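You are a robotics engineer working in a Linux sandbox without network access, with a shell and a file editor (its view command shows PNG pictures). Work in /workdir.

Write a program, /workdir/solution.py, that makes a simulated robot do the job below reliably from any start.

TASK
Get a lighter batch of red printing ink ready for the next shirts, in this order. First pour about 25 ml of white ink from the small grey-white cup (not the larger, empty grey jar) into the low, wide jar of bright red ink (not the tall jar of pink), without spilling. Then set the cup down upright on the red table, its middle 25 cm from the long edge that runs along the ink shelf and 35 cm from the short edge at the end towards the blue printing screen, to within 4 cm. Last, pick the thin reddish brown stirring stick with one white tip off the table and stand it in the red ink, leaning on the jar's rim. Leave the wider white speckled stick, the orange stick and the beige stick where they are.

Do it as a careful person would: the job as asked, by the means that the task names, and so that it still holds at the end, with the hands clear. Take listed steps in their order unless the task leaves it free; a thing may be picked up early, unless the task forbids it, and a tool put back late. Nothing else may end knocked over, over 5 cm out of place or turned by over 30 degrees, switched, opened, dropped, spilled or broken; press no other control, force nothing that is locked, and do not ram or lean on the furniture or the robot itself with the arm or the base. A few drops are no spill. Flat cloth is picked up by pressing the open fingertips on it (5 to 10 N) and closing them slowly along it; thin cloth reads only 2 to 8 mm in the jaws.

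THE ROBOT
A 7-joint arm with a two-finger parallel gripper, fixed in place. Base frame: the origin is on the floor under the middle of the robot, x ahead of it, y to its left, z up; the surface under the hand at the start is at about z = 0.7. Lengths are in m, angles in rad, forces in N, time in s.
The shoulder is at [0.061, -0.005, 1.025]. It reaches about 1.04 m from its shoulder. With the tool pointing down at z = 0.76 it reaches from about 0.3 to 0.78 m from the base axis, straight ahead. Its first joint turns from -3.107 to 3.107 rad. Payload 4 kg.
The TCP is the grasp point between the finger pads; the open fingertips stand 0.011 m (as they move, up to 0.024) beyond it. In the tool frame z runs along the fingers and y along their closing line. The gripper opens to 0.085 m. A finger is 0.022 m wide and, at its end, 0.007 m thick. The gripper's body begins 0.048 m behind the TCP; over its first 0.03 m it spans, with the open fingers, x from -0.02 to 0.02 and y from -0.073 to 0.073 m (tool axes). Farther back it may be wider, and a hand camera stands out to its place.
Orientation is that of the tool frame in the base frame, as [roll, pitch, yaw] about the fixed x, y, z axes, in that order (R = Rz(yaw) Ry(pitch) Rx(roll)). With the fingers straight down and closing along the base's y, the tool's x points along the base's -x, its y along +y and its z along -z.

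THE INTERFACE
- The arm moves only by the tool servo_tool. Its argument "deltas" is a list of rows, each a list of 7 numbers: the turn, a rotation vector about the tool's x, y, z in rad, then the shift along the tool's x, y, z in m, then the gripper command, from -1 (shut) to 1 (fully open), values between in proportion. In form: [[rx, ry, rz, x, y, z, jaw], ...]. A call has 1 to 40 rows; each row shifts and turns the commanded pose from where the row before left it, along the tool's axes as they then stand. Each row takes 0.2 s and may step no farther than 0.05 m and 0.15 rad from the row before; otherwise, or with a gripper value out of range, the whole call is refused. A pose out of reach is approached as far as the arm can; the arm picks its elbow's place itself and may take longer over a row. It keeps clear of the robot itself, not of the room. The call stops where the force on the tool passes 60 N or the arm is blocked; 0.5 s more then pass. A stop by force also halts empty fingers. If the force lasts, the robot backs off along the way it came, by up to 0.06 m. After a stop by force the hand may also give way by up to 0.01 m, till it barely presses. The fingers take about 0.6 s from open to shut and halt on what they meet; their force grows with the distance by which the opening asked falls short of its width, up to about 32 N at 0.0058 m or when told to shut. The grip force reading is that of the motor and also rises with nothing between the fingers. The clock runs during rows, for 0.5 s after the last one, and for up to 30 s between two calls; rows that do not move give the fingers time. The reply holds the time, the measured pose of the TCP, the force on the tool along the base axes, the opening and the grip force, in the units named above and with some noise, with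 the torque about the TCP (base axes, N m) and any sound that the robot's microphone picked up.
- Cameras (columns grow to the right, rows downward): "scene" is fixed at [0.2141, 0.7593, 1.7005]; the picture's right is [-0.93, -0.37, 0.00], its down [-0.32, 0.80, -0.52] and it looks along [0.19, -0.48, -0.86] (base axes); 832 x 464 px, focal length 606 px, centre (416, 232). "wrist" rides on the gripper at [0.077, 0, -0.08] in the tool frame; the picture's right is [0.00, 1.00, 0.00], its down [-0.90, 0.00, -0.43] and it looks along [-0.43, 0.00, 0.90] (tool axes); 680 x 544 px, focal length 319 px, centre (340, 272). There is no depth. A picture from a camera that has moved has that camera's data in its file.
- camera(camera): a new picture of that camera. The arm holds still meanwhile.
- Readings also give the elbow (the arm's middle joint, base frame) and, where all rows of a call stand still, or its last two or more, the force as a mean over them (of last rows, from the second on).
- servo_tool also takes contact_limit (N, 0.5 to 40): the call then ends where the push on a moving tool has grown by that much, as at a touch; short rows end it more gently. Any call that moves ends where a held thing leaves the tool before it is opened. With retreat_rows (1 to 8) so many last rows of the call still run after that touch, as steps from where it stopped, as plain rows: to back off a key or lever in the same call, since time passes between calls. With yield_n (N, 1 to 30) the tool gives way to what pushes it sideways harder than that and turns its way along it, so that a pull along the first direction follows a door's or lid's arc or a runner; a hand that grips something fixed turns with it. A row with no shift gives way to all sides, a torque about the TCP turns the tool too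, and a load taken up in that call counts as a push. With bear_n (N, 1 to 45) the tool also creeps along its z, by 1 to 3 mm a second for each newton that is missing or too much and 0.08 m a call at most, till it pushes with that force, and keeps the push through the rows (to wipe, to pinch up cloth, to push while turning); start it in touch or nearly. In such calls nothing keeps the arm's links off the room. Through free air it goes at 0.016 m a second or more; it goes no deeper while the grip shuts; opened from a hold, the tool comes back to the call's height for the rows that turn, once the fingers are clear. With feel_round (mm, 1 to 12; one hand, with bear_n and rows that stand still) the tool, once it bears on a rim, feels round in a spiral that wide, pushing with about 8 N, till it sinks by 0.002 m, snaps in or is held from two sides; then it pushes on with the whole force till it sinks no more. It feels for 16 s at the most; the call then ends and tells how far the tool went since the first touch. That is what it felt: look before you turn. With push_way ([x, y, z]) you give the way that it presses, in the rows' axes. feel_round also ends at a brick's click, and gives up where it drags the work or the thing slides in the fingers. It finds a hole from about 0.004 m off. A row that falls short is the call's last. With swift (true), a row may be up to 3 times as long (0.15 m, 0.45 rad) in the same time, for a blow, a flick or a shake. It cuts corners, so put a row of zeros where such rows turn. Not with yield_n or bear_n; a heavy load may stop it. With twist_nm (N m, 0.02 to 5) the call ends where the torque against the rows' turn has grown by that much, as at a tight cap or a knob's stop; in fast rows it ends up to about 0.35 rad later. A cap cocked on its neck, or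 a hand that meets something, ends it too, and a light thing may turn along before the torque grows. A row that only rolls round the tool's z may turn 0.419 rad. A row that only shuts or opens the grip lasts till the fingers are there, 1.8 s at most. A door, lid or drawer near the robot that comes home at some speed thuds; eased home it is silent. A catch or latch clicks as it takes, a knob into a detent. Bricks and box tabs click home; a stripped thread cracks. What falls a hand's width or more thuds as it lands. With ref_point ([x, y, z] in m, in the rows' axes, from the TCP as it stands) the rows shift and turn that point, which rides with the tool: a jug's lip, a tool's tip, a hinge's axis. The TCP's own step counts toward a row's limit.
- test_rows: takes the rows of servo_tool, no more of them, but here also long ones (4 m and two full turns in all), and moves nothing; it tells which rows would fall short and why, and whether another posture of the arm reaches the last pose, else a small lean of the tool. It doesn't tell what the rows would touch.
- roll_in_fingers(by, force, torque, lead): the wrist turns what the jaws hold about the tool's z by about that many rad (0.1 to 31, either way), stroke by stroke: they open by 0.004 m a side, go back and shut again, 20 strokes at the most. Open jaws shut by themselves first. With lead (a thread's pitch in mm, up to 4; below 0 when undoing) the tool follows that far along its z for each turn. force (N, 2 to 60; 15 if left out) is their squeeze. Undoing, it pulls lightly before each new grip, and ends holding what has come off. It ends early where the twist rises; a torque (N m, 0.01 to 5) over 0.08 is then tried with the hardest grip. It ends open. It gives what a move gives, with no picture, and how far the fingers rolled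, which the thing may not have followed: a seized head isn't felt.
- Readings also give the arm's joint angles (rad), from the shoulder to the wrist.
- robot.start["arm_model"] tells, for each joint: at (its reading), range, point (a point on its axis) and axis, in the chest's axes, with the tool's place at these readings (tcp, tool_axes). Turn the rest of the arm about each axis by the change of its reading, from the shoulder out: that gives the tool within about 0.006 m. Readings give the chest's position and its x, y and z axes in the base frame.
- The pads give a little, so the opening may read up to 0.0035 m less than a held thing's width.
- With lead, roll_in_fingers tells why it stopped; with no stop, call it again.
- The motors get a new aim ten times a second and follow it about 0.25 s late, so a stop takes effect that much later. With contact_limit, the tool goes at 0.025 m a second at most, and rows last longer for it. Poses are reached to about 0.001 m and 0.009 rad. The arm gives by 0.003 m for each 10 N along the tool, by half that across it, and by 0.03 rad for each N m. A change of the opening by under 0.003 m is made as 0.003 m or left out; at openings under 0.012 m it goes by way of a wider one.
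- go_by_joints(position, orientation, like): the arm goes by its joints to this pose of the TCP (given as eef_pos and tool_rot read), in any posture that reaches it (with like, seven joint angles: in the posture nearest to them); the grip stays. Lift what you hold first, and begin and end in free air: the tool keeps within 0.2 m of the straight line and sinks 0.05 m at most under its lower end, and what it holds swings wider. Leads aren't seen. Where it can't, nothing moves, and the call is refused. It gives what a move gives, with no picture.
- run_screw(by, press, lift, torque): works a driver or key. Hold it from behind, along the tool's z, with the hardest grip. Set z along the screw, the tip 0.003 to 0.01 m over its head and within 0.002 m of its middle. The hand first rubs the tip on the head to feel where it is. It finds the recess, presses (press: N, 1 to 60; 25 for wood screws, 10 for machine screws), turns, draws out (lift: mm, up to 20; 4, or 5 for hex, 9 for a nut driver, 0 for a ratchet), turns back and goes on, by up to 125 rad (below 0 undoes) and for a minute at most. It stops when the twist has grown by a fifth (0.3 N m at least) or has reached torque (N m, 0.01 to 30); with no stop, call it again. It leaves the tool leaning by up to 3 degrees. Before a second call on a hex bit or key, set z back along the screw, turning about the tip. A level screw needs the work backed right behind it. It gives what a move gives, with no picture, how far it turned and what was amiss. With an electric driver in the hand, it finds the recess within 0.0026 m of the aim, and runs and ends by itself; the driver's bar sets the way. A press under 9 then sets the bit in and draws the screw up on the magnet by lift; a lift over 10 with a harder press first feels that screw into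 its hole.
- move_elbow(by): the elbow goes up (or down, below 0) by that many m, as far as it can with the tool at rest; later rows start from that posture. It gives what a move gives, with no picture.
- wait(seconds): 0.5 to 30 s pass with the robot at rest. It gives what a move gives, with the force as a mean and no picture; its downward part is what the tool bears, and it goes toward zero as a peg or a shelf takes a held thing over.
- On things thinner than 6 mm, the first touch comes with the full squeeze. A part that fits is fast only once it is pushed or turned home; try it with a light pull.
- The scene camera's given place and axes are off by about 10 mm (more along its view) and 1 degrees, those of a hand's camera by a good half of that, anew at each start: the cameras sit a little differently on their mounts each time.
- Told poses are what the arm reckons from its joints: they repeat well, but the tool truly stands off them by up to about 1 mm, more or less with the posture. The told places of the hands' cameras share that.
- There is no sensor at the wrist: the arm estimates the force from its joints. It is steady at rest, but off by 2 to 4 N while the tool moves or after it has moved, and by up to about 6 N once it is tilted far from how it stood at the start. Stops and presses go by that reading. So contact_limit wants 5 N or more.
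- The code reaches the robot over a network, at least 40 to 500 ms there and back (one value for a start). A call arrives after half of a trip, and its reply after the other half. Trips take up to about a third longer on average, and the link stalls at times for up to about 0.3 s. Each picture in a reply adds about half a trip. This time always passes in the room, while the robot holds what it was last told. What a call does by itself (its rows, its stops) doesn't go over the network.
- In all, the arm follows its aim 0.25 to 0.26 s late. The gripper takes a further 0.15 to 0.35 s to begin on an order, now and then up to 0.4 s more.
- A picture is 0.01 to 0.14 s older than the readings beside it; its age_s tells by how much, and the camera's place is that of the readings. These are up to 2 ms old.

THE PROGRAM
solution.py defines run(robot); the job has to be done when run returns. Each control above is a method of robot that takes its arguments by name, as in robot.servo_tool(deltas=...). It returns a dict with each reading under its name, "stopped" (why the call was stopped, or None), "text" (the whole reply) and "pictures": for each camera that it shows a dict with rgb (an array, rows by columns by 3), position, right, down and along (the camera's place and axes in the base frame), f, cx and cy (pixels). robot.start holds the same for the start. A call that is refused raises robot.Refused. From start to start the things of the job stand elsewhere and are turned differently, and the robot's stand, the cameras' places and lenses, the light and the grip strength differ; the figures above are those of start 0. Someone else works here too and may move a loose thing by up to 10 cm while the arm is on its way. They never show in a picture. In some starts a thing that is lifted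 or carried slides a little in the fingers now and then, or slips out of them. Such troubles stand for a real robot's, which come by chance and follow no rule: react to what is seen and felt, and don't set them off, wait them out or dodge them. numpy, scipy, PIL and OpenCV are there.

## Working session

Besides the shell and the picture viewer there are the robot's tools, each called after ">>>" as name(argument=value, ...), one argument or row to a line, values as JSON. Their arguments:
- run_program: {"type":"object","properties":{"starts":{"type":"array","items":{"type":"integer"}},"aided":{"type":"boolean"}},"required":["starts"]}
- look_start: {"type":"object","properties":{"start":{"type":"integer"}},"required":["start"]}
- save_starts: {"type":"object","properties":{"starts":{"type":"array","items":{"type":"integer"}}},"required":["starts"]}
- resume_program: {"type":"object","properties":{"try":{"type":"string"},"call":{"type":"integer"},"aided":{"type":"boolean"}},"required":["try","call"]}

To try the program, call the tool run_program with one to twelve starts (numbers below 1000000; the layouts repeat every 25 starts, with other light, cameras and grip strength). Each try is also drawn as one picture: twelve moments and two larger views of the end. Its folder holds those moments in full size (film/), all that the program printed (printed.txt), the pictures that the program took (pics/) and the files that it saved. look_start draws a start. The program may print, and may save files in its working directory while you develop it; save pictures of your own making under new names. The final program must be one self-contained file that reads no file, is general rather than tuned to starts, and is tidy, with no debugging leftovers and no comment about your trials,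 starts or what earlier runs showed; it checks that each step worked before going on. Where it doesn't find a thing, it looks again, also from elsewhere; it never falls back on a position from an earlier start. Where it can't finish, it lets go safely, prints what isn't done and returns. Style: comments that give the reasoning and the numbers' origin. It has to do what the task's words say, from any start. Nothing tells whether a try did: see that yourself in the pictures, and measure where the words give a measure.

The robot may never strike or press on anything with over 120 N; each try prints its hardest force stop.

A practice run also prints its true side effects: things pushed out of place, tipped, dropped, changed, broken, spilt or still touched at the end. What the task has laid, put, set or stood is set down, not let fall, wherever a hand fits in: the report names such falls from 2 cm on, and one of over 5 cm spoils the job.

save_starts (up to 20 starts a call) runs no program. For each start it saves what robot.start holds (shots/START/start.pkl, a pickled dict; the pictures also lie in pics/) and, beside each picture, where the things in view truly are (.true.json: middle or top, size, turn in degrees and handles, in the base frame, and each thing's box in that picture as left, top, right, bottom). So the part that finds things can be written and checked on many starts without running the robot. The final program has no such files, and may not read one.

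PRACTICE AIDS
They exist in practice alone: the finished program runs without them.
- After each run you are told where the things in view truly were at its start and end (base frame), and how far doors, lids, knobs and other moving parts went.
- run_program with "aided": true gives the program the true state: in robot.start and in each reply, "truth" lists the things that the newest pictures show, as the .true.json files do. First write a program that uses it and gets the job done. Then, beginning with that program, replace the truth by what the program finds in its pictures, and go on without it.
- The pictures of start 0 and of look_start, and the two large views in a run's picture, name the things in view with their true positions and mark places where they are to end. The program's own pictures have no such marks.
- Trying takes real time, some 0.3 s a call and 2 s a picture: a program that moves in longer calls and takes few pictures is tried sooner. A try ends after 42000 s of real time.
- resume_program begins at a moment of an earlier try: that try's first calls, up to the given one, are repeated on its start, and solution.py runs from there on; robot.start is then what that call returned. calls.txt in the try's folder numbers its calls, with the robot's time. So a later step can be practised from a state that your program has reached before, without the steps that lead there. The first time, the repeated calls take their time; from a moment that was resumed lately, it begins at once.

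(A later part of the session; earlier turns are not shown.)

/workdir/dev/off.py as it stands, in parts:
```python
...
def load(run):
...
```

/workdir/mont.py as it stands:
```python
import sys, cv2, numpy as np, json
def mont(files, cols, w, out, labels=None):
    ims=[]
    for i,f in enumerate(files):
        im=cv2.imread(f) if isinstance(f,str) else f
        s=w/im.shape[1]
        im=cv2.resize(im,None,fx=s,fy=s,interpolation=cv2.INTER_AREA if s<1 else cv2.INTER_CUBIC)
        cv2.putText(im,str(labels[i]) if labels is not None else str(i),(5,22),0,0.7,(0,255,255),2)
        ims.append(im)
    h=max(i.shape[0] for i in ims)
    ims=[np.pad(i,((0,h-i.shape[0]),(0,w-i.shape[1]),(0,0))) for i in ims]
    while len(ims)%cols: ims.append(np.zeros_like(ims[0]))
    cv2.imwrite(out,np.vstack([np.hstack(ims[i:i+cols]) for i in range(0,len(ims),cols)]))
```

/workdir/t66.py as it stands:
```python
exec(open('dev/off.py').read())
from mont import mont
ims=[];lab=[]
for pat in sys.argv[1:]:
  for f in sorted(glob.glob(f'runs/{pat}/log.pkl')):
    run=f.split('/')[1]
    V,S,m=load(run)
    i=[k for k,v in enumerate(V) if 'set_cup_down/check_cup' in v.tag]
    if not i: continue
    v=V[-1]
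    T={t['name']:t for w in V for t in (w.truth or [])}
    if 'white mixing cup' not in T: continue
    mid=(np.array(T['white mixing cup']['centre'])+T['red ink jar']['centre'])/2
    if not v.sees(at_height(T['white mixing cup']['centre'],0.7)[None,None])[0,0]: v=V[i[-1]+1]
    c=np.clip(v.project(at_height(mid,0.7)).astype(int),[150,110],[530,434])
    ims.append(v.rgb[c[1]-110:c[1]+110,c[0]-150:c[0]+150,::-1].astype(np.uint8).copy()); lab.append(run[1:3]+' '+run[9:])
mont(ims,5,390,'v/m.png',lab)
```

>>> run_program(
  starts=[107,110,131,111,127,130,134,106,108,132,135,137],
  aided=true,
)

```text
start 107: the program ran to its end; ended at 189 s after 99 calls; force stops 0; side effects: none; picture: runs/023_start107/film.png
truly, at the start (base frame, m): white mixing cup middle [0.345, 0.389, 0.747], turned 46.0 degrees; red ink jar middle [0.524, 0.346, 0.743], turned 64.0 degrees; folding table top [0.474, 0.262, 0.7], turned -45.0 degrees; stirring stick middle [0.546, 0.037, 0.702], turned -45.0 degrees; sponge middle [0.168, 0.359, 0.718]; paper sheet middle [0.186, 0.359, 0.7], its own corners [[0.096, 0.279, 0.7], [0.246, 0.255, 0.7], [0.275, 0.439, 0.7], [0.125, 0.462, 0.7]], 100% lying open; open mixing tub middle [0.081, 0.541, 0.748], turned -45.0 degrees; empty grey jar middle [0.338, 0.642, 0.766], turned -45.0 degrees; pink jar middle [0.54, 0.549, 0.778], turned -45.0 degrees; stirring stick middle [0.637, 0.507, 0.811], turned 179.0 degrees; flat stick middle [-0.003, 0.517, 0.702], turned 46.0 degrees
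truly, at the end (base frame, m): white mixing cup middle [0.659, 0.274, 0.747], turned 70.0 degrees; red ink jar middle [0.524, 0.346, 0.743], turned 64.0 degrees; folding table top [0.474, 0.262, 0.7], turned -45.0 degrees; stirring stick middle [0.493, 0.368, 0.776], turned -128.0 degrees; red jar top [0.524, 0.346, 0.704], turned 64.0 degrees; stirring stick middle [0.637, 0.507, 0.811], turned 179.0 degrees; green jar middle [0.636, 0.491, 0.78], turned -45.0 degrees; pink jar middle [0.54, 0.549, 0.778], turned -45.0 degrees; blue jar middle [0.737, 0.448, 0.778], turned -45.0 degrees; stirring stick middle [0.775, 0.342, 0.757], turned -86.0 degrees; yellow mixing cup middle [0.818, 0.346, 0.729], turned -45.0 degrees; empty grey jar middle [0.338, 0.642, 0.766], turned -45.0 degrees; paper sheet middle [0.186, 0.359, 0.7], its own corners [[0.096, 0.279, 0.7], [0.246, 0.255, 0.7], [0.275, 0.439, 0.7], [0.125, 0.462, 0.7]], 100% lying open; sponge middle [0.168, 0.359, 0.718]; oil pouch middle [0.809, 0.127, 0.802], turned -45.0 degrees
end at 188.9 calls 95 low elbow 1.2229

start 110: the program ran to its end; ended at 221 s after 99 calls; force stops 0; side effects: none; picture: runs/023_start110/film.png
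truly, at the start (base frame, m): white mixing cup middle [0.286, 0.52, 0.747], turned 152.0 degrees; red ink jar middle [0.462, 0.384, 0.743], turned -10.0 degrees; folding table top [0.474, 0.262, 0.7], turned -45.0 degrees; stirring stick middle [0.546, 0.037, 0.702], turned -45.0 degrees; sponge middle [0.168, 0.359, 0.718]; open mixing tub middle [0.081, 0.541, 0.748], turned -45.0 degrees; paper sheet middle [0.186, 0.359, 0.7], its own corners [[0.096, 0.279, 0.7], [0.246, 0.255, 0.7], [0.275, 0.439, 0.7], [0.125, 0.462, 0.7]], 100% lying open; empty grey jar middle [0.338, 0.642, 0.766], turned -45.0 degrees; flat stick middle [-0.003, 0.517, 0.702], turned 46.0 degrees
truly, at the end (base frame, m): white mixing cup middle [0.644, 0.278, 0.747], turned 122.0 degrees; red ink jar middle [0.462, 0.384, 0.743], turned -10.0 degrees; folding table top [0.474, 0.262, 0.7], turned -45.0 degrees; stirring stick middle [0.426, 0.397, 0.776], turned -112.0 degrees; red jar top [0.462, 0.384, 0.704], turned -10.0 degrees; stirring stick middle [0.637, 0.507, 0.811], turned 179.0 degrees; pink jar middle [0.54, 0.549, 0.778], turned -45.0 degrees; green jar middle [0.636, 0.491, 0.78], turned -45.0 degrees; empty grey jar middle [0.338, 0.642, 0.766], turned -45.0 degrees; sponge middle [0.168, 0.359, 0.718]; paper sheet middle [0.186, 0.359, 0.7], its own corners [[0.096, 0.279, 0.7], [0.246, 0.255, 0.7], [0.275, 0.439, 0.7], [0.125, 0.462, 0.7]], 100% lying open; blue jar middle [0.737, 0.448, 0.778], turned -45.0 degrees; stirring stick middle [0.775, 0.342, 0.757], turned -86.0 degrees
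truly, parts that move: sprayer trigger turns from 0 (shut) to 20 (open) degrees: -0 at the start, -0 to -0 on the way, -0 at the end
end at 220.9 calls 95 low elbow 1.163

start 131: the program ran to its end; ended at 302 s after 133 calls; force stops 0; side effects: none; picture: runs/023_start131/film.png
truly, at the start (base frame, m): white mixing cup middle [0.592, 0.132, 0.747], turned -8.0 degrees; red ink jar middle [0.498, -0.067, 0.743], turned 147.0 degrees; folding table top [0.47, -0.1, 0.7], turned -90.0 degrees; stirring stick middle [0.362, -0.31, 0.702], turned -90.0 degrees; red jar top [0.498, -0.067, 0.704], turned 147.0 degrees; stirring stick middle [0.758, -0.043, 0.811], turned 134.0 degrees; green jar middle [0.747, -0.053, 0.78], turned -90.0 degrees; pink jar middle [0.72, 0.056, 0.778], turned -90.0 degrees; blue jar middle [0.788, -0.155, 0.778], turned -90.0 degrees; stirring stick middle [0.74, -0.256, 0.757], turned -131.0 degrees
truly, at the end (base frame, m): white mixing cup middle [0.601, -0.22, 0.747], turned -62.0 degrees; red ink jar middle [0.498, -0.067, 0.743], turned 147.0 degrees; folding table top [0.47, -0.1, 0.7], turned -90.0 degrees; stirring stick middle [0.46, -0.062, 0.776], turned -102.0 degrees; red jar top [0.498, -0.067, 0.704], turned 147.0 degrees; stirring stick middle [0.758, -0.043, 0.811], turned 134.0 degrees; pink jar middle [0.72, 0.056, 0.778], turned -90.0 degrees; green jar middle [0.747, -0.053, 0.78], turned -90.0 degrees; sponge middle [0.322, 0.185, 0.718]; paper sheet middle [0.335, 0.172, 0.7], its own corners [[0.215, 0.179, 0.7], [0.304, 0.056, 0.7], [0.455, 0.165, 0.7], [0.366, 0.288, 0.7]], 100% lying open; blue jar middle [0.788, -0.155, 0.778], turned -90.0 degrees; stirring stick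 middle [0.74, -0.256, 0.757], turned -131.0 degrees; empty grey jar middle [0.643, 0.265, 0.766], turned -90.0 degrees
truly, parts that move: sprayer trigger turns from 0 (shut) to 20 (open) degrees: -0 at the start, -0 to -0 on the way, -0 at the end
Setback: the arm did not get there (stopped in row 6: the held thing left the tool; the commanded pose is now the measured one).
Setback: the stick is not where it was.
end at 301.4 calls 127 low elbow 1.168

start 111: the program ran to its end; ended at 189 s after 99 calls; force stops 0; side effects: none; picture: runs/023_start111/film.png
truly, at the start (base frame, m): white mixing cup middle [0.322, 0.401, 0.747], turned -42.0 degrees; red ink jar middle [0.551, 0.419, 0.743], turned -83.0 degrees; folding table top [0.474, 0.332, 0.7], turned -45.0 degrees; stirring stick middle [0.546, 0.108, 0.702], turned -45.0 degrees; red jar top [0.551, 0.419, 0.704], turned -83.0 degrees
truly, at the end (base frame, m): white mixing cup middle [0.666, 0.337, 0.747], turned 24.0 degrees; red ink jar middle [0.551, 0.419, 0.743], turned -83.0 degrees; folding table top [0.474, 0.332, 0.7], turned -45.0 degrees; stirring stick middle [0.53, 0.451, 0.776], turned -146.0 degrees; red jar top [0.551, 0.419, 0.704], turned -83.0 degrees; stirring stick middle [0.637, 0.577, 0.811], turned 179.0 degrees; green jar middle [0.636, 0.561, 0.78], turned -45.0 degrees; pink jar middle [0.54, 0.619, 0.778], turned -45.0 degrees; blue jar middle [0.738, 0.518, 0.778], turned -45.0 degrees; stirring stick middle [0.775, 0.413, 0.757], turned -86.0 degrees; yellow mixing cup middle [0.818, 0.416, 0.729], turned -45.0 degrees; oil pouch middle [0.809, 0.197, 0.802], turned -45.0 degrees; empty grey jar middle [0.338, 0.713, 0.766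], turned -45.0 degrees; paper sheet middle [0.186, 0.429, 0.7], its own corners [[0.096, 0.349, 0.7], [0.246, 0.325, 0.7], [0.276, 0.509, 0.7], [0.125, 0.533, 0.7]], 100% lying open
end at 189.2 calls 95 low elbow 1.0759

start 127: the program ran to its end; ended at 196 s after 100 calls; force stops 0; side effects: spilled 4 ml or g; something was spilt; picture: runs/023_start127/film.png
truly, at the start (base frame, m): white mixing cup middle [0.414, 0.419, 0.747], turned 52.0 degrees; red ink jar middle [0.624, 0.405, 0.743], turned -70.0 degrees; folding table top [0.58, 0.297, 0.7], turned -45.0 degrees; stirring stick middle [0.652, 0.073, 0.702], turned -45.0 degrees; sponge middle [0.274, 0.394, 0.718]; paper sheet middle [0.292, 0.394, 0.7], its own corners [[0.202, 0.314, 0.7], [0.352, 0.29, 0.7], [0.381, 0.474, 0.7], [0.231, 0.498, 0.7]], 100% lying open
truly, at the end (base frame, m): white mixing cup middle [0.759, 0.298, 0.747], turned 37.0 degrees; red ink jar middle [0.624, 0.406, 0.743], turned -70.0 degrees; folding table top [0.58, 0.297, 0.7], turned -45.0 degrees; stirring stick middle [0.596, 0.432, 0.776], turned -132.0 degrees; red jar top [0.624, 0.406, 0.704], turned -70.0 degrees; stirring stick middle [0.743, 0.542, 0.811], turned 179.0 degrees; green jar middle [0.742, 0.526, 0.78], turned -45.0 degrees; pink jar middle [0.646, 0.584, 0.778], turned -45.0 degrees; blue jar middle [0.843, 0.483, 0.778], turned -45.0 degrees; stirring stick middle [0.881, 0.378, 0.757], turned -86.0 degrees; empty grey jar middle [0.444, 0.678, 0.766], turned -45.0 degrees; paper sheet middle [0.292, 0.394, 0.7], its own corners [[0.202, 0.314, 0.7], [0.352, 0.29, 0.7], [0.381, 0.474, 0.7], [0.231, 0.498, 0.7]], 100% lying open; sponge middle [0.274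, 0.394, 0.718]; yellow mixing cup middle [0.924, 0.382, 0.729], turned -45.0 degrees; oil pouch middle [0.915, 0.163, 0.802], turned -45.0 degrees
end at 196.1 calls 95 low elbow 1.051

start 130: the program ran to its end; ended at 212 s after 99 calls; force stops 0; side effects: none; picture: runs/023_start130/film.png
truly, at the start (base frame, m): white mixing cup middle [0.268, 0.329, 0.747], turned -146.0 degrees; red ink jar middle [0.447, 0.422, 0.743], turned 35.0 degrees; folding table top [0.403, 0.333, 0.7], turned -45.0 degrees; stirring stick middle [0.475, 0.108, 0.702], turned -45.0 degrees; sponge middle [0.097, 0.429, 0.718]; paper sheet middle [0.115, 0.429, 0.7], its own corners [[0.026, 0.349, 0.7], [0.176, 0.326, 0.7], [0.205, 0.509, 0.7], [0.055, 0.533, 0.7]], 100% lying open; open mixing tub middle [0.01, 0.612, 0.748], turned -45.0 degrees; flat stick middle [-0.074, 0.588, 0.702], turned 46.0 degrees; empty grey jar middle [0.267, 0.713, 0.766], turned -45.0 degrees
truly, at the end (base frame, m): white mixing cup middle [0.584, 0.338, 0.747], turned -95.0 degrees; red ink jar middle [0.447, 0.422, 0.743], turned 35.0 degrees; folding table top [0.403, 0.333, 0.7], turned -45.0 degrees; stirring stick middle [0.413, 0.439, 0.776], turned -119.0 degrees; red jar top [0.447, 0.422, 0.704], turned 35.0 degrees; stirring stick middle [0.566, 0.577, 0.811], turned 179.0 degrees; green jar middle [0.565, 0.562, 0.78], turned -45.0 degrees; pink jar middle [0.469, 0.62, 0.778], turned -45.0 degrees; blue jar middle [0.667, 0.519, 0.778], turned -45.0 degrees; stirring stick middle [0.704, 0.413, 0.757], turned -86.0 degrees; yellow mixing cup middle [0.747, 0.417, 0.729], turned -45.0 degrees; empty grey jar middle [0.267, 0.713, 0.766],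 turned -45.0 degrees; oil pouch middle [0.739, 0.198, 0.802], turned -45.0 degrees; paper sheet middle [0.115, 0.429, 0.7], its own corners [[0.026, 0.349, 0.7], [0.176, 0.326, 0.7], [0.205, 0.509, 0.7], [0.055, 0.533, 0.7]], 100% lying open; sponge middle [0.097, 0.429, 0.718]
end at 211.6 calls 95 low elbow 1.1649

start 134: the program ran to its end; ended at 227 s after 115 calls; force stops 0; side effects: white cup was dropped, not set down; picture: runs/023_start134/film.png
truly, at the start (base frame, m): white mixing cup middle [0.346, 0.564, 0.747], turned -133.0 degrees; red ink jar middle [0.423, 0.457, 0.743], turned -147.0 degrees; folding table top [0.368, 0.368, 0.7], turned -45.0 degrees; stirring stick middle [0.44, 0.143, 0.702], turned -45.0 degrees; red jar top [0.423, 0.457, 0.704], turned -147.0 degrees; stirring stick middle [0.531, 0.613, 0.811], turned 179.0 degrees
truly, at the end (base frame, m): white mixing cup middle [0.563, 0.375, 0.747], turned -91.0 degrees; red ink jar middle [0.423, 0.457, 0.743], turned -147.0 degrees; folding table top [0.368, 0.368, 0.7], turned -45.0 degrees; stirring stick middle [0.388, 0.473, 0.776], turned -111.0 degrees; red jar top [0.423, 0.457, 0.704], turned -147.0 degrees; stirring stick middle [0.531, 0.612, 0.811], turned 179.0 degrees; green jar middle [0.53, 0.597, 0.78], turned -45.0 degrees; pink jar middle [0.434, 0.655, 0.778], turned -45.0 degrees; blue jar middle [0.631, 0.554, 0.778], turned -45.0 degrees; stirring stick middle [0.669, 0.448, 0.757], turned -86.0 degrees; yellow mixing cup middle [0.712, 0.452, 0.729], turned -45.0 degrees; oil pouch middle [0.703, 0.233, 0.802], turned -45.0 degrees; empty grey jar middle [0.232, 0.748, 0.766], turned -45.0 degrees; paper sheet middle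 [0.08, 0.465, 0.7], its own corners [[-0.01, 0.385, 0.7], [0.14, 0.361, 0.7], [0.169, 0.545, 0.7], [0.019, 0.568, 0.7]], 100% lying open; sponge middle [0.061, 0.465, 0.718]
Setback: the cup is not in the fingers.
Setback: the arm did not get there (stopped in row 5: the held thing left the tool; the commanded pose is now the measured one).
end at 226.9 calls 110 low elbow 1.2287

start 106: the program ran to its end; ended at 207 s after 99 calls; force stops 0; side effects: none; picture: runs/023_start106/film.png
truly, at the start (base frame, m): white mixing cup middle [0.592, 0.132, 0.747], turned -8.0 degrees; red ink jar middle [0.498, -0.067, 0.743], turned 147.0 degrees; folding table top [0.47, -0.1, 0.7], turned -90.0 degrees; stirring stick middle [0.362, -0.31, 0.702], turned -90.0 degrees; red jar top [0.498, -0.067, 0.704], turned 147.0 degrees; oil pouch middle [0.612, -0.433, 0.802], turned -90.0 degrees
truly, at the end (base frame, m): white mixing cup middle [0.599, -0.222, 0.747], turned -31.0 degrees; red ink jar middle [0.498, -0.067, 0.743], turned 147.0 degrees; folding table top [0.47, -0.1, 0.7], turned -90.0 degrees; stirring stick middle [0.46, -0.061, 0.776], turned -103.0 degrees; red jar top [0.498, -0.067, 0.704], turned 147.0 degrees; stirring stick middle [0.758, -0.043, 0.811], turned 134.0 degrees; pink jar middle [0.72, 0.056, 0.778], turned -90.0 degrees; green jar middle [0.747, -0.053, 0.78], turned -90.0 degrees; sponge middle [0.322, 0.185, 0.718]; paper sheet middle [0.335, 0.172, 0.7], its own corners [[0.215, 0.179, 0.7], [0.304, 0.056, 0.7], [0.455, 0.165, 0.7], [0.366, 0.288, 0.7]], 100% lying open; blue jar middle [0.788, -0.155, 0.778], turned -90.0 degrees; stirring stick middle [0.74, -0.256, 0.757], turned -131.0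 degrees; empty grey jar middle [0.643, 0.265, 0.766], turned -90.0 degrees
end at 206.2 calls 95 low elbow 1.2511

start 108: the program ran to its end; ended at 211 s after 99 calls; force stops 0; side effects: none; picture: runs/023_start108/film.png
truly, at the start (base frame, m): white mixing cup middle [0.365, 0.2, 0.747], turned -40.0 degrees; red ink jar middle [0.498, 0.359, 0.743], turned 22.0 degrees; folding table top [0.474, 0.262, 0.7], turned -45.0 degrees; stirring stick middle [0.546, 0.037, 0.702], turned -45.0 degrees; red jar top [0.498, 0.359, 0.704], turned 22.0 degrees; stirring stick middle [0.637, 0.507, 0.811], turned 179.0 degrees; green jar middle [0.636, 0.491, 0.78], turned -45.0 degrees; pink jar middle [0.54, 0.549, 0.778], turned -45.0 degrees; blue jar middle [0.737, 0.448, 0.778], turned -45.0 degrees; stirring stick middle [0.775, 0.342, 0.757], turned -86.0 degrees; sponge middle [0.168, 0.359, 0.718]; paper sheet middle [0.186, 0.359, 0.7], its own corners [[0.096, 0.279, 0.7], [0.246, 0.255, 0.7], [0.275, 0.439, 0.7], [0.125, 0.462, 0.7]], 100% lying open; oil pouch middle [0.809, 0.127, 0.802], turned -45.0 degrees
truly, at the end (base frame, m): white mixing cup middle [0.654, 0.269, 0.747], turned 9.0 degrees; red ink jar middle [0.498, 0.359, 0.743], turned 22.0 degrees; folding table top [0.474, 0.262, 0.7], turned -45.0 degrees; stirring stick middle [0.466, 0.379, 0.776], turned -119.0 degrees; red jar top [0.498, 0.359, 0.704], turned 22.0 degrees; stirring stick middle [0.637, 0.507, 0.811], turned 179.0 degrees; pink jar middle [0.54, 0.549, 0.778], turned -45.0 degrees; green jar middle [0.636, 0.491, 0.78], turned -45.0 degrees; blue jar middle [0.737, 0.448, 0.778], turned -45.0 degrees; stirring stick middle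 [0.775, 0.342, 0.757], turned -86.0 degrees; empty grey jar middle [0.338, 0.642, 0.766], turned -45.0 degrees; paper sheet middle [0.186, 0.359, 0.7], its own corners [[0.096, 0.279, 0.7], [0.246, 0.255, 0.7], [0.275, 0.439, 0.7], [0.125, 0.462, 0.7]], 100% lying open; sponge middle [0.168, 0.359, 0.718]; yellow mixing cup middle [0.818, 0.346, 0.729], turned -45.0 degrees
end at 210.0 calls 95 low elbow 1.136

start 132: the program ran to its end; ended at 228 s after 114 calls; force stops 0; side effects: none; picture: runs/023_start132/film.png
truly, at the start (base frame, m): white mixing cup middle [0.345, 0.389, 0.747], turned 46.0 degrees; red ink jar middle [0.524, 0.346, 0.743], turned 64.0 degrees; folding table top [0.474, 0.262, 0.7], turned -45.0 degrees; stirring stick middle [0.546, 0.037, 0.702], turned -45.0 degrees; sponge middle [0.168, 0.358, 0.718]; open mixing tub middle [0.081, 0.541, 0.748], turned -45.0 degrees; paper sheet middle [0.186, 0.359, 0.7], its own corners [[0.096, 0.279, 0.7], [0.246, 0.255, 0.7], [0.276, 0.438, 0.7], [0.125, 0.462, 0.7]], 100% lying open; empty grey jar middle [0.338, 0.642, 0.766], turned -45.0 degrees; flat stick middle [-0.003, 0.517, 0.702], turned 46.0 degrees; spray head middle [0.169, 0.821, 0.788], turned -45.0 degrees
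truly, at the end (base frame, m): white mixing cup middle [0.665, 0.265, 0.747], turned 69.0 degrees; red ink jar middle [0.524, 0.346, 0.743], turned 64.0 degrees; folding table top [0.474, 0.262, 0.7], turned -45.0 degrees; stirring stick middle [0.494, 0.369, 0.776], turned -128.0 degrees; red jar top [0.524, 0.346, 0.704], turned 64.0 degrees; stirring stick middle [0.637, 0.506, 0.811], turned 179.0 degrees; green jar middle [0.636, 0.491, 0.78], turned -45.0 degrees; pink jar middle [0.54, 0.549, 0.778], turned -45.0 degrees; blue jar middle [0.738, 0.448, 0.778], turned -45.0 degrees; stirring stick middle [0.775, 0.342, 0.757], turned -86.0 degrees; yellow mixing cup middle [0.818, 0.346, 0.729], turned -45.0 degrees; empty grey jar middle [0.338, 0.642, 0.766], turned -45.0 degrees; oil pouch middle [0.809, 0.127, 0.802], turned -45.0 degrees; paper sheet middle [0.186, 0.359, 0.7], its own corners [[0.096, 0.279, 0.7], [0.246, 0.255, 0.7], [0.276, 0.438, 0.7], [0.125, 0.462, 0.7]], 100% lying open; sponge middle [0.168, 0.358, 0.718]
Setback: the stick is not where it was.
end at 227.6 calls 109 low elbow 1.21

start 135: the program ran to its end; ended at 214 s after 99 calls; force stops 0; side effects: none; picture: runs/023_start135/film.png
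truly, at the start (base frame, m): white mixing cup middle [0.286, 0.52, 0.747], turned 152.0 degrees; red ink jar middle [0.462, 0.384, 0.743], turned -10.0 degrees; folding table top [0.474, 0.262, 0.7], turned -45.0 degrees; stirring stick middle [0.546, 0.037, 0.702], turned -45.0 degrees; red jar top [0.462, 0.384, 0.704], turned -10.0 degrees; stirring stick middle [0.637, 0.507, 0.811], turned 179.0 degrees; green jar middle [0.636, 0.491, 0.78], turned -45.0 degrees; pink jar middle [0.54, 0.549, 0.778], turned -45.0 degrees; oil pouch middle [0.809, 0.127, 0.802], turned -45.0 degrees; stirring stick middle [0.775, 0.342, 0.757], turned -86.0 degrees; blue jar middle [0.737, 0.448, 0.778], turned -45.0 degrees
truly, at the end (base frame, m): white mixing cup middle [0.646, 0.278, 0.747], turned 114.0 degrees; red ink jar middle [0.462, 0.384, 0.743], turned -10.0 degrees; folding table top [0.474, 0.262, 0.7], turned -45.0 degrees; stirring stick middle [0.424, 0.393, 0.776], turned -110.0 degrees; red jar top [0.462, 0.384, 0.704], turned -10.0 degrees; stirring stick middle [0.637, 0.507, 0.811], turned 179.0 degrees; pink jar middle [0.54, 0.549, 0.778], turned -45.0 degrees; green jar middle [0.636, 0.491, 0.78], turned -45.0 degrees; empty grey jar middle [0.338, 0.642, 0.766], turned -45.0 degrees; sponge middle [0.168, 0.359, 0.718]; paper sheet middle [0.186, 0.359, 0.7], its own corners [[0.096, 0.279, 0.7], [0.246, 0.255, 0.7], [0.275, 0.439, 0.7], [0.125, 0.462, 0.7]], 100% lying open; blue jar middle [0.737, 0.448, 0.778], turned -45.0 degrees; stirring stick middle [0.775, 0.342, 0.757], turned -86.0 degrees
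truly, parts that move: sprayer trigger turns from 0 (shut) to 20 (open) degrees: -0 at the start, -0 to -0 on the way, -0 at the end
end at 214.1 calls 95 low elbow 1.1281

start 137: the program ran to its end; ended at 244 s after 141 calls; force stops 0; side effects: none; picture: runs/023_start137/film.png
truly, at the start (base frame, m): white mixing cup middle [0.309, 0.576, 0.747], turned 134.0 degrees; red ink jar middle [0.457, 0.451, 0.743], turned 24.0 degrees; folding table top [0.403, 0.403, 0.7], turned -45.0 degrees; stirring stick middle [0.475, 0.179, 0.702], turned -45.0 degrees
truly, at the end (base frame, m): white mixing cup middle [0.587, 0.4, 0.747], turned 166.0 degrees; red ink jar middle [0.457, 0.451, 0.743], turned 24.0 degrees; folding table top [0.403, 0.403, 0.7], turned -45.0 degrees; stirring stick middle [0.505, 0.337, 0.702], turned -101.0 degrees; red jar top [0.457, 0.451, 0.704], turned 24.0 degrees; oil pouch middle [0.739, 0.269, 0.802], turned -45.0 degrees; stirring stick middle [0.704, 0.484, 0.757], turned -86.0 degrees; stirring stick middle [0.566, 0.648, 0.811], turned 179.0 degrees; blue jar middle [0.667, 0.589, 0.778], turned -45.0 degrees; green jar middle [0.565, 0.632, 0.78], turned -45.0 degrees; yellow mixing cup middle [0.747, 0.487, 0.729], turned -45.0 degrees; orange jar middle [0.88, 0.397, 0.763], turned -45.0 degrees; pink jar middle [0.469, 0.69, 0.778], turned -45.0 degrees
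Setback: the arm did not get there (stopped in row 15: the held thing left the tool; the commanded pose is now the measured one).
Setback: there is no room or no reach to take the stick.
Setback: there is no room or no reach to take the stick.
Setback: there is no room or no reach to take the stick.
Setback: there is no room or no reach to take the stick.
Setback: there is no room or no reach to take the stick.
Setback: there is no room or no reach to take the stick.
Setback: there is no room or no reach to take the stick.
Stopped: there is no room or no reach to take the stick. Not done: standing the stick in the ink.
end at 244.3 calls 137 low elbow 1.0677
```

```bash
cd /workdir; for s in 127 134 137; do echo "== $s"; sed -n '/take the cup/,$p' runs/023_start$s/trace.txt | cut -c1-230 | awk '!s[$0]++' | head -48; done; echo; grep -H check_stick runs/023_*/trace.txt | sed 's/runs.023_//; s/.trace.txt//' | cut -c1-150
```

```text
== 127
[69.3] choose: ('take the cup', [35], 'az', 46, 'room', 20.1, 'stretch', 0.0)
[72.0] see: ('cup', 0.4, [0.7, 2.2, 0.1])
[77.3] see: ('cup', 1.0, [1.4, 2.9, 0.1])
[82.4] check_cup: ('hold', [-0.3, -1.3, -22.2], 'ml', 113.7, 'w', 0.0778, 26.7, ([0.9, 3.1, 1.3], 0))
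[85.6] check_cup: ('hold', [-0.2, -1.3, -22.3], 'ml', 113.4, 'w', 0.0778, 26.2, ([0.7, 2.8, 0.4], 0))
[85.6] choose: ('pour', [83, 40], 'az', 31, 'room', 16.7, 'stretch', 0.0)
[89.8] check_cup: ('hold', [-0.4, -0.3, -22.3], 'ml', 114.1, 'w', 0.0778, 27.2, ([-0.4, 2.8, 1.2], 0))
[89.8] see: ('red jar', 2.1, [-0.5, 3.8, -0.6])
   match 0.8[93.0] watch_tipped_cup: ('paste', 'tilt', 54.89, 'true', 55, [-0.4, -0.4, -23.0], 0.0778)
   match 0.88[94.7] watch_tipped_cup: ('paste', 'tilt', 80.42, 'true', 80, [0.3, 0.1, -22.9], 0.0778)
   match 0.93[96.2] watch_tipped_cup: ('paste', 'tilt', 81.52, 'true', 81, [-0.1, -0.2, -23.3], 0.0778)
   match 0.97[97.9] watch_tipped_cup: ('paste', 'tilt', 79.23, 'true', 79, [0.5, 0.1, -22.3], 0.0778)
   white 8[123.3] drain: (np.True_, 'aim', 81.81, 'fill', 113.4)
[124.5] choose: ('set the cup down', [[0.0, 0.0, 0.0], 22], 'az', 22, 'room', 34.0, 'stretch', 0.0)
[128.0] check_cup: ('hold', [1.2, -1.6, -21.0], 'ml', None, 'w', 0.0778, 26.3, ([-1.3, 1.8, 0.5], 3))
[130.1] check_cup: ('hold', [1.1, -2.0, -21.3], 'ml', None, 'w', 0.0778, 26.3, ([-0.9, 1.8, 0.6], 3))
[133.1] stop in _run_code/attempt/set_cup_down/feel: stopped in row 10: the force on the tool changed by as much  [0.7599, 0.2994, 0.774]
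[150.8] see: ('cup', 2.5, [1.2, 1.5, 0.0])
[150.8] stick_leans: False
[150.8] search_stick: ([0.8, 1.2, -2.0], 45.4, -45.0)
[154.0] search_stick: ([0.7, 0.9, -2.0], 45.1, -45.0)
[154.0] choose: ('take the stick', [], 'az', 3, 'room', 145.5, 'stretch', 0.0)
[164.2] stop in attempt/stand_stick/take_stick/feel: stopped in row 8: the force on the tool changed by as much a [0.6146, 0.037, 0.7231]
[169.6] choose: ('stand the stick in the jar', [-37, 20], 'az', 38, 'room', 24.3, 'stretch', 1.0)
[175.1] see: ('red jar', 2.2, [1.6, 2.2, -0.6])
[175.1] check_stick: ('sag', -1.6, 'tilt', 88.5, (90, [0.9, 1.0, -1.5]))
[178.3] check_stick: ('sag', -1.6, 'tilt', 47.7, (49, [-0.1, 1.5, -1.8]))
[196.1] see: ('red jar', 1.1, [0.5, 2.3, -0.6])
[196.1] stick_leans: True
== 134
[72.9] choose: ('take the cup', [9], 'az', 61, 'room', 21.2, 'stretch', 0.0)
[76.5] see: ('cup', 0.3, [0.2, 1.6, 0.5])
[82.0] see: ('cup', 0.4, [0.5, 1.4, 0.5])
[87.7] check_cup: ('hold', [-0.3, -0.8, -20.1], 'ml', 141.1, 'w', 0.0792, 21.3, ([0.5, 0.6, -0.2], 0))
[91.1] check_cup: ('hold', [0.3, -0.9, -20.2], 'ml', 141.5, 'w', 0.0792, 21.4, ([0.3, 0.7, -0.4], 1))
[91.1] choose: ('pour', [-3, -20], 'az', 50, 'room', 29.3, 'stretch', 0.0)
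[94.2] check_cup: ('hold', [0.4, -1.1, -20.2], 'ml', 141.5, 'w', 0.0792, 22.0, ([0.2, 1.2, 0.4], 0))
[94.2] see: ('red jar', 0.2, [-0.3, 1.0, 0.4])
   match 0.95[98.1] watch_tipped_cup: ('paste', 'tilt', 55.32, 'true', 55, [0.1, -0.5, -19.9], 0.0792)
   match 0.93[99.9] watch_tipped_cup: ('paste', 'tilt', 74.03, 'true', 74, [-0.1, -0.2, -19.9], 0.0792)
   match 0.91[101.7] watch_tipped_cup: ('paste', 'tilt', 75.34, 'true', 75, [0.7, -0.8, -19.8], 0.0792)
   match 0.96[103.8] watch_tipped_cup: ('paste', 'tilt', 75.44, 'true', 75, [0.7, -0.6, -20.0], 0.0792)
   white 9[129.1] drain: (np.True_, 'aim', 75.51, 'fill', 141.1)
[130.4] choose: ('set the cup down', [[6.5, -11.3, 0.0], 44], 'az', 34, 'room', 29.9, 'stretch', 0.0)
[150.1] see: ('cup', 5.7, [0.4, 1.5, 0.0])
[150.1] stick_leans: False
[150.1] search_stick: ([1.2, 1.9, -2.0], 45.2, -45.0)
[152.7] search_stick: ([0.2, 1.1, -2.0], 45.0, -45.0)
[152.7] choose: ('take the stick', [], 'az', 15, 'room', 161.7, 'stretch', 0.0)
[164.1] stop in attempt/stand_stick/take_stick/feel: stopped in row 8: the force on the tool changed by as much a [0.4025, 0.1061, 0.7233]
[168.1] stop in attempt/stand_stick/take_stick/move: stopped in row 5: the held thing left the tool; the commande [0.4032, 0.1066, 0.7669]
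[180.1] stick_leans: False
[182.6] search_stick: ([0.8, 1.0, -2.0], 45.0, -45.0)
[182.6] choose: ('take the stick', [], 'az', 15, 'room', 162.2, 'stretch', 0.0)
[193.9] stop in attempt/stand_stick/take_stick/feel: stopped in row 8: the force on the tool changed by as much a [0.4021, 0.1064, 0.7235]
[199.9] choose: ('stand the stick in the jar', [-23, 0], 'az', 53, 'room', 29.8, 'stretch', 0.0)
[205.5] see: ('red jar', 0.5, [0.1, 0.8, 0.4])
[205.5] check_stick: ('sag', -3.2, 'tilt', 87.0, (88, [1.2, -0.6, -0.2]))
[208.2] check_stick: ('sag', -3.2, 'tilt', 47.7, (49, [0.1, 0.2, -1.9]))
[226.9] see: ('red jar', 0.5, [-0.0, 1.3, 0.4])
[226.9] stick_leans: True
== 137
[71.5] choose: ('take the cup', [62], 'az', 62, 'room', 34.0, 'stretch', 0.0)
[74.3] see: ('cup', 0.8, [0.4, 0.2, -1.9])
[79.7] see: ('cup', 0.4, [0.6, 0.6, -1.9])
[85.3] check_cup: ('hold', [0.2, 0.2, -19.8], 'ml', 120.7, 'w', 0.0781, 40.2, ([0.9, 0.2, -2.7], 0))
[88.8] check_cup: ('hold', [0.0, 0.4, -20.0], 'ml', 120.8, 'w', 0.0781, 40.2, ([0.8, -0.1, -2.9], 0))
[88.8] choose: ('pour', [-5, -20], 'az', 47, 'room', 29.8, 'stretch', 0.0)
[95.0] check_cup: ('hold', [-0.8, -1.7, -19.7], 'ml', 120.7, 'w', 0.0781, 40.5, ([0.9, 0.5, -1.3], 0))
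[95.0] see: ('red jar', 1.3, [1.0, -0.1, -1.7])
   match 0.99[98.8] watch_tipped_cup: ('paste', 'tilt', 54.79, 'true', 55, [-0.1, -0.6, -20.4], 0.0781)
   match 0.96[100.8] watch_tipped_cup: ('paste', 'tilt', 78.89, 'true', 79, [0.9, -0.9, -21.5], 0.0781)
   match 0.98[102.6] watch_tipped_cup: ('paste', 'tilt', 80.09, 'true', 80, [0.3, -0.9, -21.3], 0.0781)
   match 0.99[104.5] watch_tipped_cup: ('paste', 'tilt', 80.33, 'true', 80, [0.7, 0.1, -20.6], 0.0781)
   white 8[129.9] drain: (np.True_, 'aim', 80.15, 'fill', 120.7)
[131.2] choose: ('set the cup down', [[6.5, -11.3, 0.0], 94], 'az', 34, 'room', 28.5, 'stretch', 0.0)
[136.8] check_cup: ('hold', [0.1, 0.2, -20.1], 'ml', None, 'w', 0.0781, 39.7, ([0.6, -0.1, -2.8], 0))
[139.2] check_cup: ('hold', [0.1, 0.6, -19.4], 'ml', None, 'w', 0.0781, 40.0, ([-0.2, -0.7, -3.3], 0))
[142.8] stop in _run_code/attempt/set_cup_down/feel: stopped in row 12: the force on the tool changed by as much  [0.5876, 0.4001, 0.7711]
[156.2] see: ('cup', 1.4, [0.2, -0.9, 0.0])
[156.2] stick_leans: False
[156.2] search_stick: ([0.5, -0.8, -2.0], 45.1, -45.0)
[158.9] search_stick: ([-0.6, -2.2, -2.0], 45.0, -45.0)
[158.9] choose: ('take the stick', [], 'az', 18, 'room', 151.0, 'stretch', 0.0)
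[169.8] stop in attempt/stand_stick/take_stick/feel: stopped in row 8: the force on the tool changed by as much a [0.4376, 0.1385, 0.7234]
[175.8] choose: ('stand the stick in the jar', [-45, 0], 'az', 50, 'room', 29.1, 'stretch', 0.0)
[179.9] stop in attempt/stand_stick/travel/move: stopped in row 15: the held thing left the tool; the command [0.4533, 0.3706, 0.8691]
[190.9] stick_leans: False
[194.2] search_stick: ([-1.3, -2.4, -2.0], -10.9, -101.0)
[200.4] stick_leans: False
[202.1] search_stick: ([-0.8, -1.5, -2.0], -10.7, -101.0)
[208.4] stick_leans: False
[209.3] search_stick: ([-0.7, -1.4, -2.0], -10.7, -101.0)
[215.6] stick_leans: False
[216.5] search_stick: ([-0.8, -1.3, -2.0], -10.8, -101.0)
[222.8] stick_leans: False
[223.7] search_stick: ([-0.7, -1.4, -2.0], -10.7, -101.0)
[230.0] stick_leans: False
[230.9] search_stick: ([-0.9, -1.2, -2.0], -10.7, -101.0)
[237.0] stick_leans: False
[238.1] search_stick: ([-0.6, -1.3, -2.0], -10.7, -101.0)

start106:[182.8] check_stick: ('sag', 0.2, 'tilt', 89.8, (90, [1.0, 0.8, -0.5]))
start106:[185.7] check_stick: ('sag', 1.2, 'tilt', 48.9, (48, [1.5, 0.6, 0.6]))
start107:[168.6] check_stick: ('sag', -0.9, 'tilt', 89.1, (89, [1.0, 0.1, -0.1]))
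start107:[171.3] check_stick: ('sag', -1.5, 'tilt', 46.8, (47, [0.4, 0.2, -0.2]))
start108:[187.9] check_stick: ('sag', -4.9, 'tilt', 85.0, (84, [-0.5, 0.4, 1.0]))
start108:[191.2] check_stick: ('sag', -4.9, 'tilt', 47.9, (47, [1.0, 0.6, 1.2]))
start110:[197.8] check_stick: ('sag', -3.5, 'tilt', 86.4, (86, [1.8, -0.9, 0.1]))
start110:[200.9] check_stick: ('sag', -4.0, 'tilt', 46.8, (47, [1.1, 0.2, -1.8]))
start111:[169.4] check_stick: ('sag', -1.0, 'tilt', 88.7, (90, [-0.5, 1.2, -1.5]))
start111:[171.8] check_stick: ('sag', -1.0, 'tilt', 47.7, (49, [-0.5, 2.1, -0.2]))
start127:[175.1] check_stick: ('sag', -1.6, 'tilt', 88.5, (90, [0.9, 1.0, -1.5]))
start127:[178.3] check_stick: ('sag', -1.6, 'tilt', 47.7, (49, [-0.1, 1.5, -1.8]))
start130:[187.5] check_stick: ('sag', 1.7, 'tilt', 91.7, (90, [2.3, -0.1, 1.4]))
start130:[191.4] check_stick: ('sag', -1.2, 'tilt', 44.6, (43, [4.0, -0.6, -0.3]))
start131:[275.0] check_stick: ('sag', -2.3, 'tilt', 87.6, (88, [-2.2, 1.1, 0.2]))
start131:[278.9] check_stick: ('sag', -2.3, 'tilt', 47.7, (48, [-1.4, 0.6, 0.7]))
start132:[205.4] check_stick: ('sag', -0.8, 'tilt', 89.7, (90, [-0.0, 0.9, -0.7]))
start132:[208.6] check_stick: ('sag', 0.2, 'tilt', 48.9, (49, [0.6, 0.4, 1.1]))
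start134:[205.5] check_stick: ('sag', -3.2, 'tilt', 87.0, (88, [1.2, -0.6, -0.2]))
start134:[208.2] check_stick: ('sag', -3.2, 'tilt', 47.7, (49, [0.1, 0.2, -1.9]))
start135:[190.6] check_stick: ('sag', 0.1, 'tilt', 90.0, (90, [-0.9, 0.5, -0.7]))
start135:[194.2] check_stick: ('sag', 0.1, 'tilt', 47.8, (48, [-0.2, 0.3, -0.2]))
```

```bash
cd /workdir && python t66.py '023_start*'
```

```text
(no output)
```

View /workdir/v/m.png

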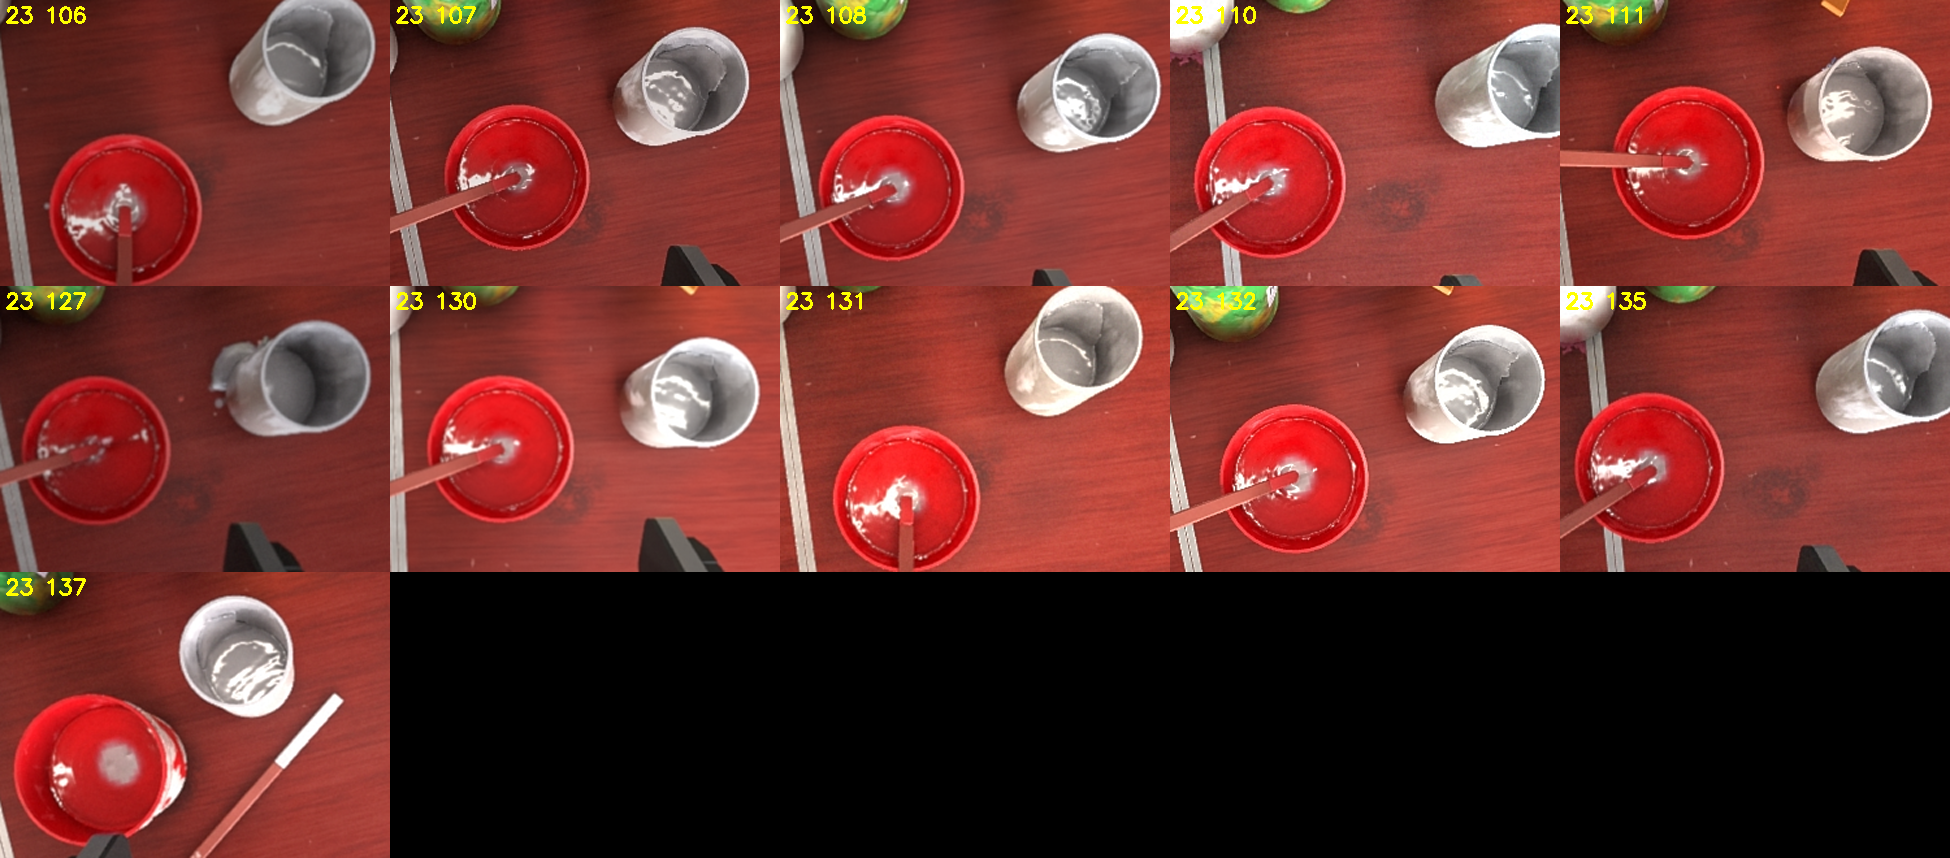

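```bash
cd /workdir && cat > t68.py <<'EOF'
import pickle,sys,numpy as np
run=sys.argv[1]; t0=float(sys.argv[2]); t1=float(sys.argv[3]) if len(sys.argv)>3 else 1e9
log=pickle.load(open(f'runs/{run}/log.pkl','rb'))
from scipy.spatial.transform import Rotation
for i,(tag,d) in enumerate(log):
    t=d.get('t',0)
    if t0<=t<=t1 and 'eef_pos' in d:
        st=[x for x in d.get('truth') or [] if x['name']=='white mixing cup']
        R=Rotation.from_euler('xyz',d['tool_rot']).as_matrix()
        rel=[np.round((np.array(s['centre'])-d['eef_pos'])@R*1e3).tolist() for s in st]
        print(i,t,tag[-32:],d.get('eef_pos'),np.round(np.degrees(d.get('tool_rot',[0]*3))).tolist(),'w',d.get('gripper_width'),d.get('gripper_force'),(d.get('stopped') or '')[:40], [(s['centre'],s.get('tilt')) for s in st],rel)
EOF
python t68.py 023_start134 85 142; echo; python t68.py 023_start127 85 130
```

```text
34 86.5 pour/take_cup/close_on/grip [0.3463, 0.5648, 0.7737] [180.0, -40.0, 9.0] w 0.0792 21.5  [([0.346, 0.565, 0.747], 0)] [[-17.0, -0.0, 20.0]]
35 87.7 take_cup/close_on/grip/wait [0.3463, 0.5648, 0.7737] [180.0, -40.0, 9.0] w 0.0792 21.3  [([0.346, 0.565, 0.747], 0)] [[-17.0, -0.0, 20.0]]
37 91.1 attempt/pour/take_cup/move [0.3465, 0.5656, 0.8834] [-180.0, -40.0, 8.0] w 0.0792 21.4  [([0.346, 0.565, 0.857], 1)] [[-18.0, 1.0, 20.0]]
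39 94.2 pour/reach_jar/travel/move [0.2835, 0.4632, 0.8832] [179.0, -40.0, -2.0] w 0.0792 22.0  [([0.283, 0.463, 0.856], 0)] [[-18.0, -0.0, 21.0]]
42 98.1 attempt/pour/tip/move [0.3949, 0.4693, 0.8719] [-163.0, 13.0, -7.0] w 0.0792 21.9  [([0.374, 0.478, 0.857], 55)] [[-18.0, -0.0, 20.0]]
44 99.9 pour/drain/tip/move [0.4039, 0.4662, 0.8558] [-158.0, 31.0, -5.0] w 0.0792 21.7  [([0.38, 0.476, 0.849], 74)] [[-18.0, -0.0, 20.0]]
46 101.7 pour/drain/tip/move [0.4048, 0.4649, 0.8549] [-157.0, 32.0, -4.0] w 0.0792 21.8  [([0.38, 0.475, 0.849], 75)] [[-18.0, -0.0, 20.0]]
48 103.8 pour/drain/tip/move [0.4046, 0.4651, 0.8546] [-157.0, 32.0, -4.0] w 0.0792 21.8  [([0.38, 0.475, 0.849], 75)] [[-18.0, -0.0, 20.0]]
50 105.7 pour/drain/tip/move [0.4043, 0.4651, 0.8547] [-157.0, 33.0, -4.0] w 0.0792 22.0  [([0.38, 0.475, 0.849], 76)] [[-18.0, -0.0, 20.0]]
51 110.6 attempt/pour/drain/wait [0.4044, 0.4651, 0.8553] [-157.0, 33.0, -4.0] w 0.0792 21.4  [([0.38, 0.475, 0.849], 76)] [[-18.0, -0.0, 20.0]]
53 113.4 pour/drain/tip/move [0.3914, 0.4712, 0.8876] [-173.0, -21.0, -6.0] w 0.077 17.9  [([0.381, 0.475, 0.86], 16)] [[-20.0, -0.0, 22.0]]
54 129.1 attempt/pour/drain/wait [0.3905, 0.4715, 0.8866] [-173.0, -21.0, -6.0] w 0.077 18.5  [([0.381, 0.475, 0.859], 16)] [[-19.0, 0.0, 22.0]]
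55 130.4 attempt/pour/tip/move [0.3947, 0.4682, 0.8771] [180.0, -40.0, -3.0] w 0.077 17.6  [([0.394, 0.468, 0.847], 4)] [[-20.0, 0.0, 23.0]]
56 133.8 attempt/set_cup_down/travel/move [0.5592, 0.3741, 0.8846] [179.0, -40.0, 44.0] w 0.077 18.2  [([0.559, 0.373, 0.85], 5)] [[-23.0, 0.0, 26.0]]
57 135.4 _run_code/attempt/recover/wait [0.5591, 0.3741, 0.8845] [179.0, -40.0, 44.0] w 0.077 18.8  [([0.559, 0.373, 0.85], 5)] [[-23.0, 0.0, 26.0]]
58 136.7 attempt/recover/let_go/grip [0.5595, 0.3731, 0.8848] [179.0, -40.0, 44.0] w 0.0853 0.0  [([0.563, 0.375, 0.747], 0)] [[-85.0, -0.0, 108.0]]
59 138.0 recover/let_go/grip/wait [0.5594, 0.3731, 0.8846] [179.0, -40.0, 44.0] w 0.0853 0.1  [([0.563, 0.375, 0.747], 0)] [[-85.0, -0.0, 109.0]]
60 140.1 _run_code/attempt/recover/let_go [0.5363, 0.3515, 0.9225] [179.0, -40.0, 45.0] w 0.0853 0.0  [([0.563, 0.375, 0.747], 0)] [[-85.0, 0.0, 158.0]]
61 141.7 attempt/recover/let_go/rise [0.536, 0.3512, 0.9913] [179.0, -40.0, 45.0] w 0.0853 0.0  [([0.563, 0.375, 0.747], 0)] [[-128.0, -1.0, 211.0]]

37 85.6 attempt/pour/take_cup/move [0.4153, 0.4226, 0.8831] [-180.0, -40.0, 35.0] w 0.0778 26.2  [([0.414, 0.421, 0.858], 0)] [[-18.0, 1.0, 18.0]]
39 89.8 pour/reach_jar/travel/move [0.6108, 0.2684, 0.8819] [180.0, -40.0, 83.0] w 0.0778 27.2  [([0.612, 0.266, 0.856], 0)] [[-18.0, 1.0, 18.0]]
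42 93.0 attempt/pour/tip/move [0.6415, 0.3823, 0.8716] [148.0, 6.0, 93.0] w 0.0778 26.7  [([0.653, 0.364, 0.858], 55)] [[-17.0, 1.0, 19.0]]
44 94.7 pour/drain/tip/move [0.6335, 0.3926, 0.8509] [134.0, 28.0, 89.0] w 0.0778 27.0  [([0.647, 0.371, 0.848], 80)] [[-17.0, 1.0, 19.0]]
46 96.2 pour/drain/tip/move [0.634, 0.3933, 0.8489] [134.0, 29.0, 89.0] w 0.0778 26.5  [([0.647, 0.372, 0.846], 81)] [[-17.0, -0.0, 19.0]]
48 97.9 pour/drain/tip/move [0.6338, 0.3929, 0.8493] [133.0, 30.0, 89.0] w 0.0778 26.2  [([0.648, 0.372, 0.846], 79)] [[-16.0, 0.0, 20.0]]
50 99.5 pour/drain/tip/move [0.6332, 0.3941, 0.8491] [132.0, 32.0, 85.0] w 0.0778 26.3  [([0.647, 0.372, 0.847], 81)] [[-17.0, 1.0, 20.0]]
51 105.2 attempt/pour/drain/wait [0.6333, 0.394, 0.8488] [132.0, 32.0, 85.0] w 0.0778 25.9  [([0.647, 0.372, 0.846], 81)] [[-16.0, 0.0, 20.0]]
53 107.7 pour/drain/tip/move [0.642, 0.3795, 0.8842] [166.0, -20.0, 89.0] w 0.0778 26.9  [([0.648, 0.371, 0.86], 18)] [[-16.0, 1.0, 21.0]]
54 123.3 attempt/pour/drain/wait [0.643, 0.3785, 0.8835] [166.0, -20.0, 89.0] w 0.0778 26.3  [([0.649, 0.37, 0.859], 18)] [[-16.0, 1.0, 21.0]]
55 124.5 attempt/pour/tip/move [0.6402, 0.3833, 0.8743] [-179.0, -36.0, 83.0] w 0.0778 26.5  [([0.641, 0.382, 0.848], 3)] [[-16.0, 1.0, 21.0]]
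56 128.0 attempt/set_cup_down/travel/move [0.7583, 0.3019, 0.8825] [180.0, -36.0, 22.0] w 0.0778 26.3  [([0.758, 0.301, 0.856], 3)] [[-16.0, 1.0, 21.0]]
```

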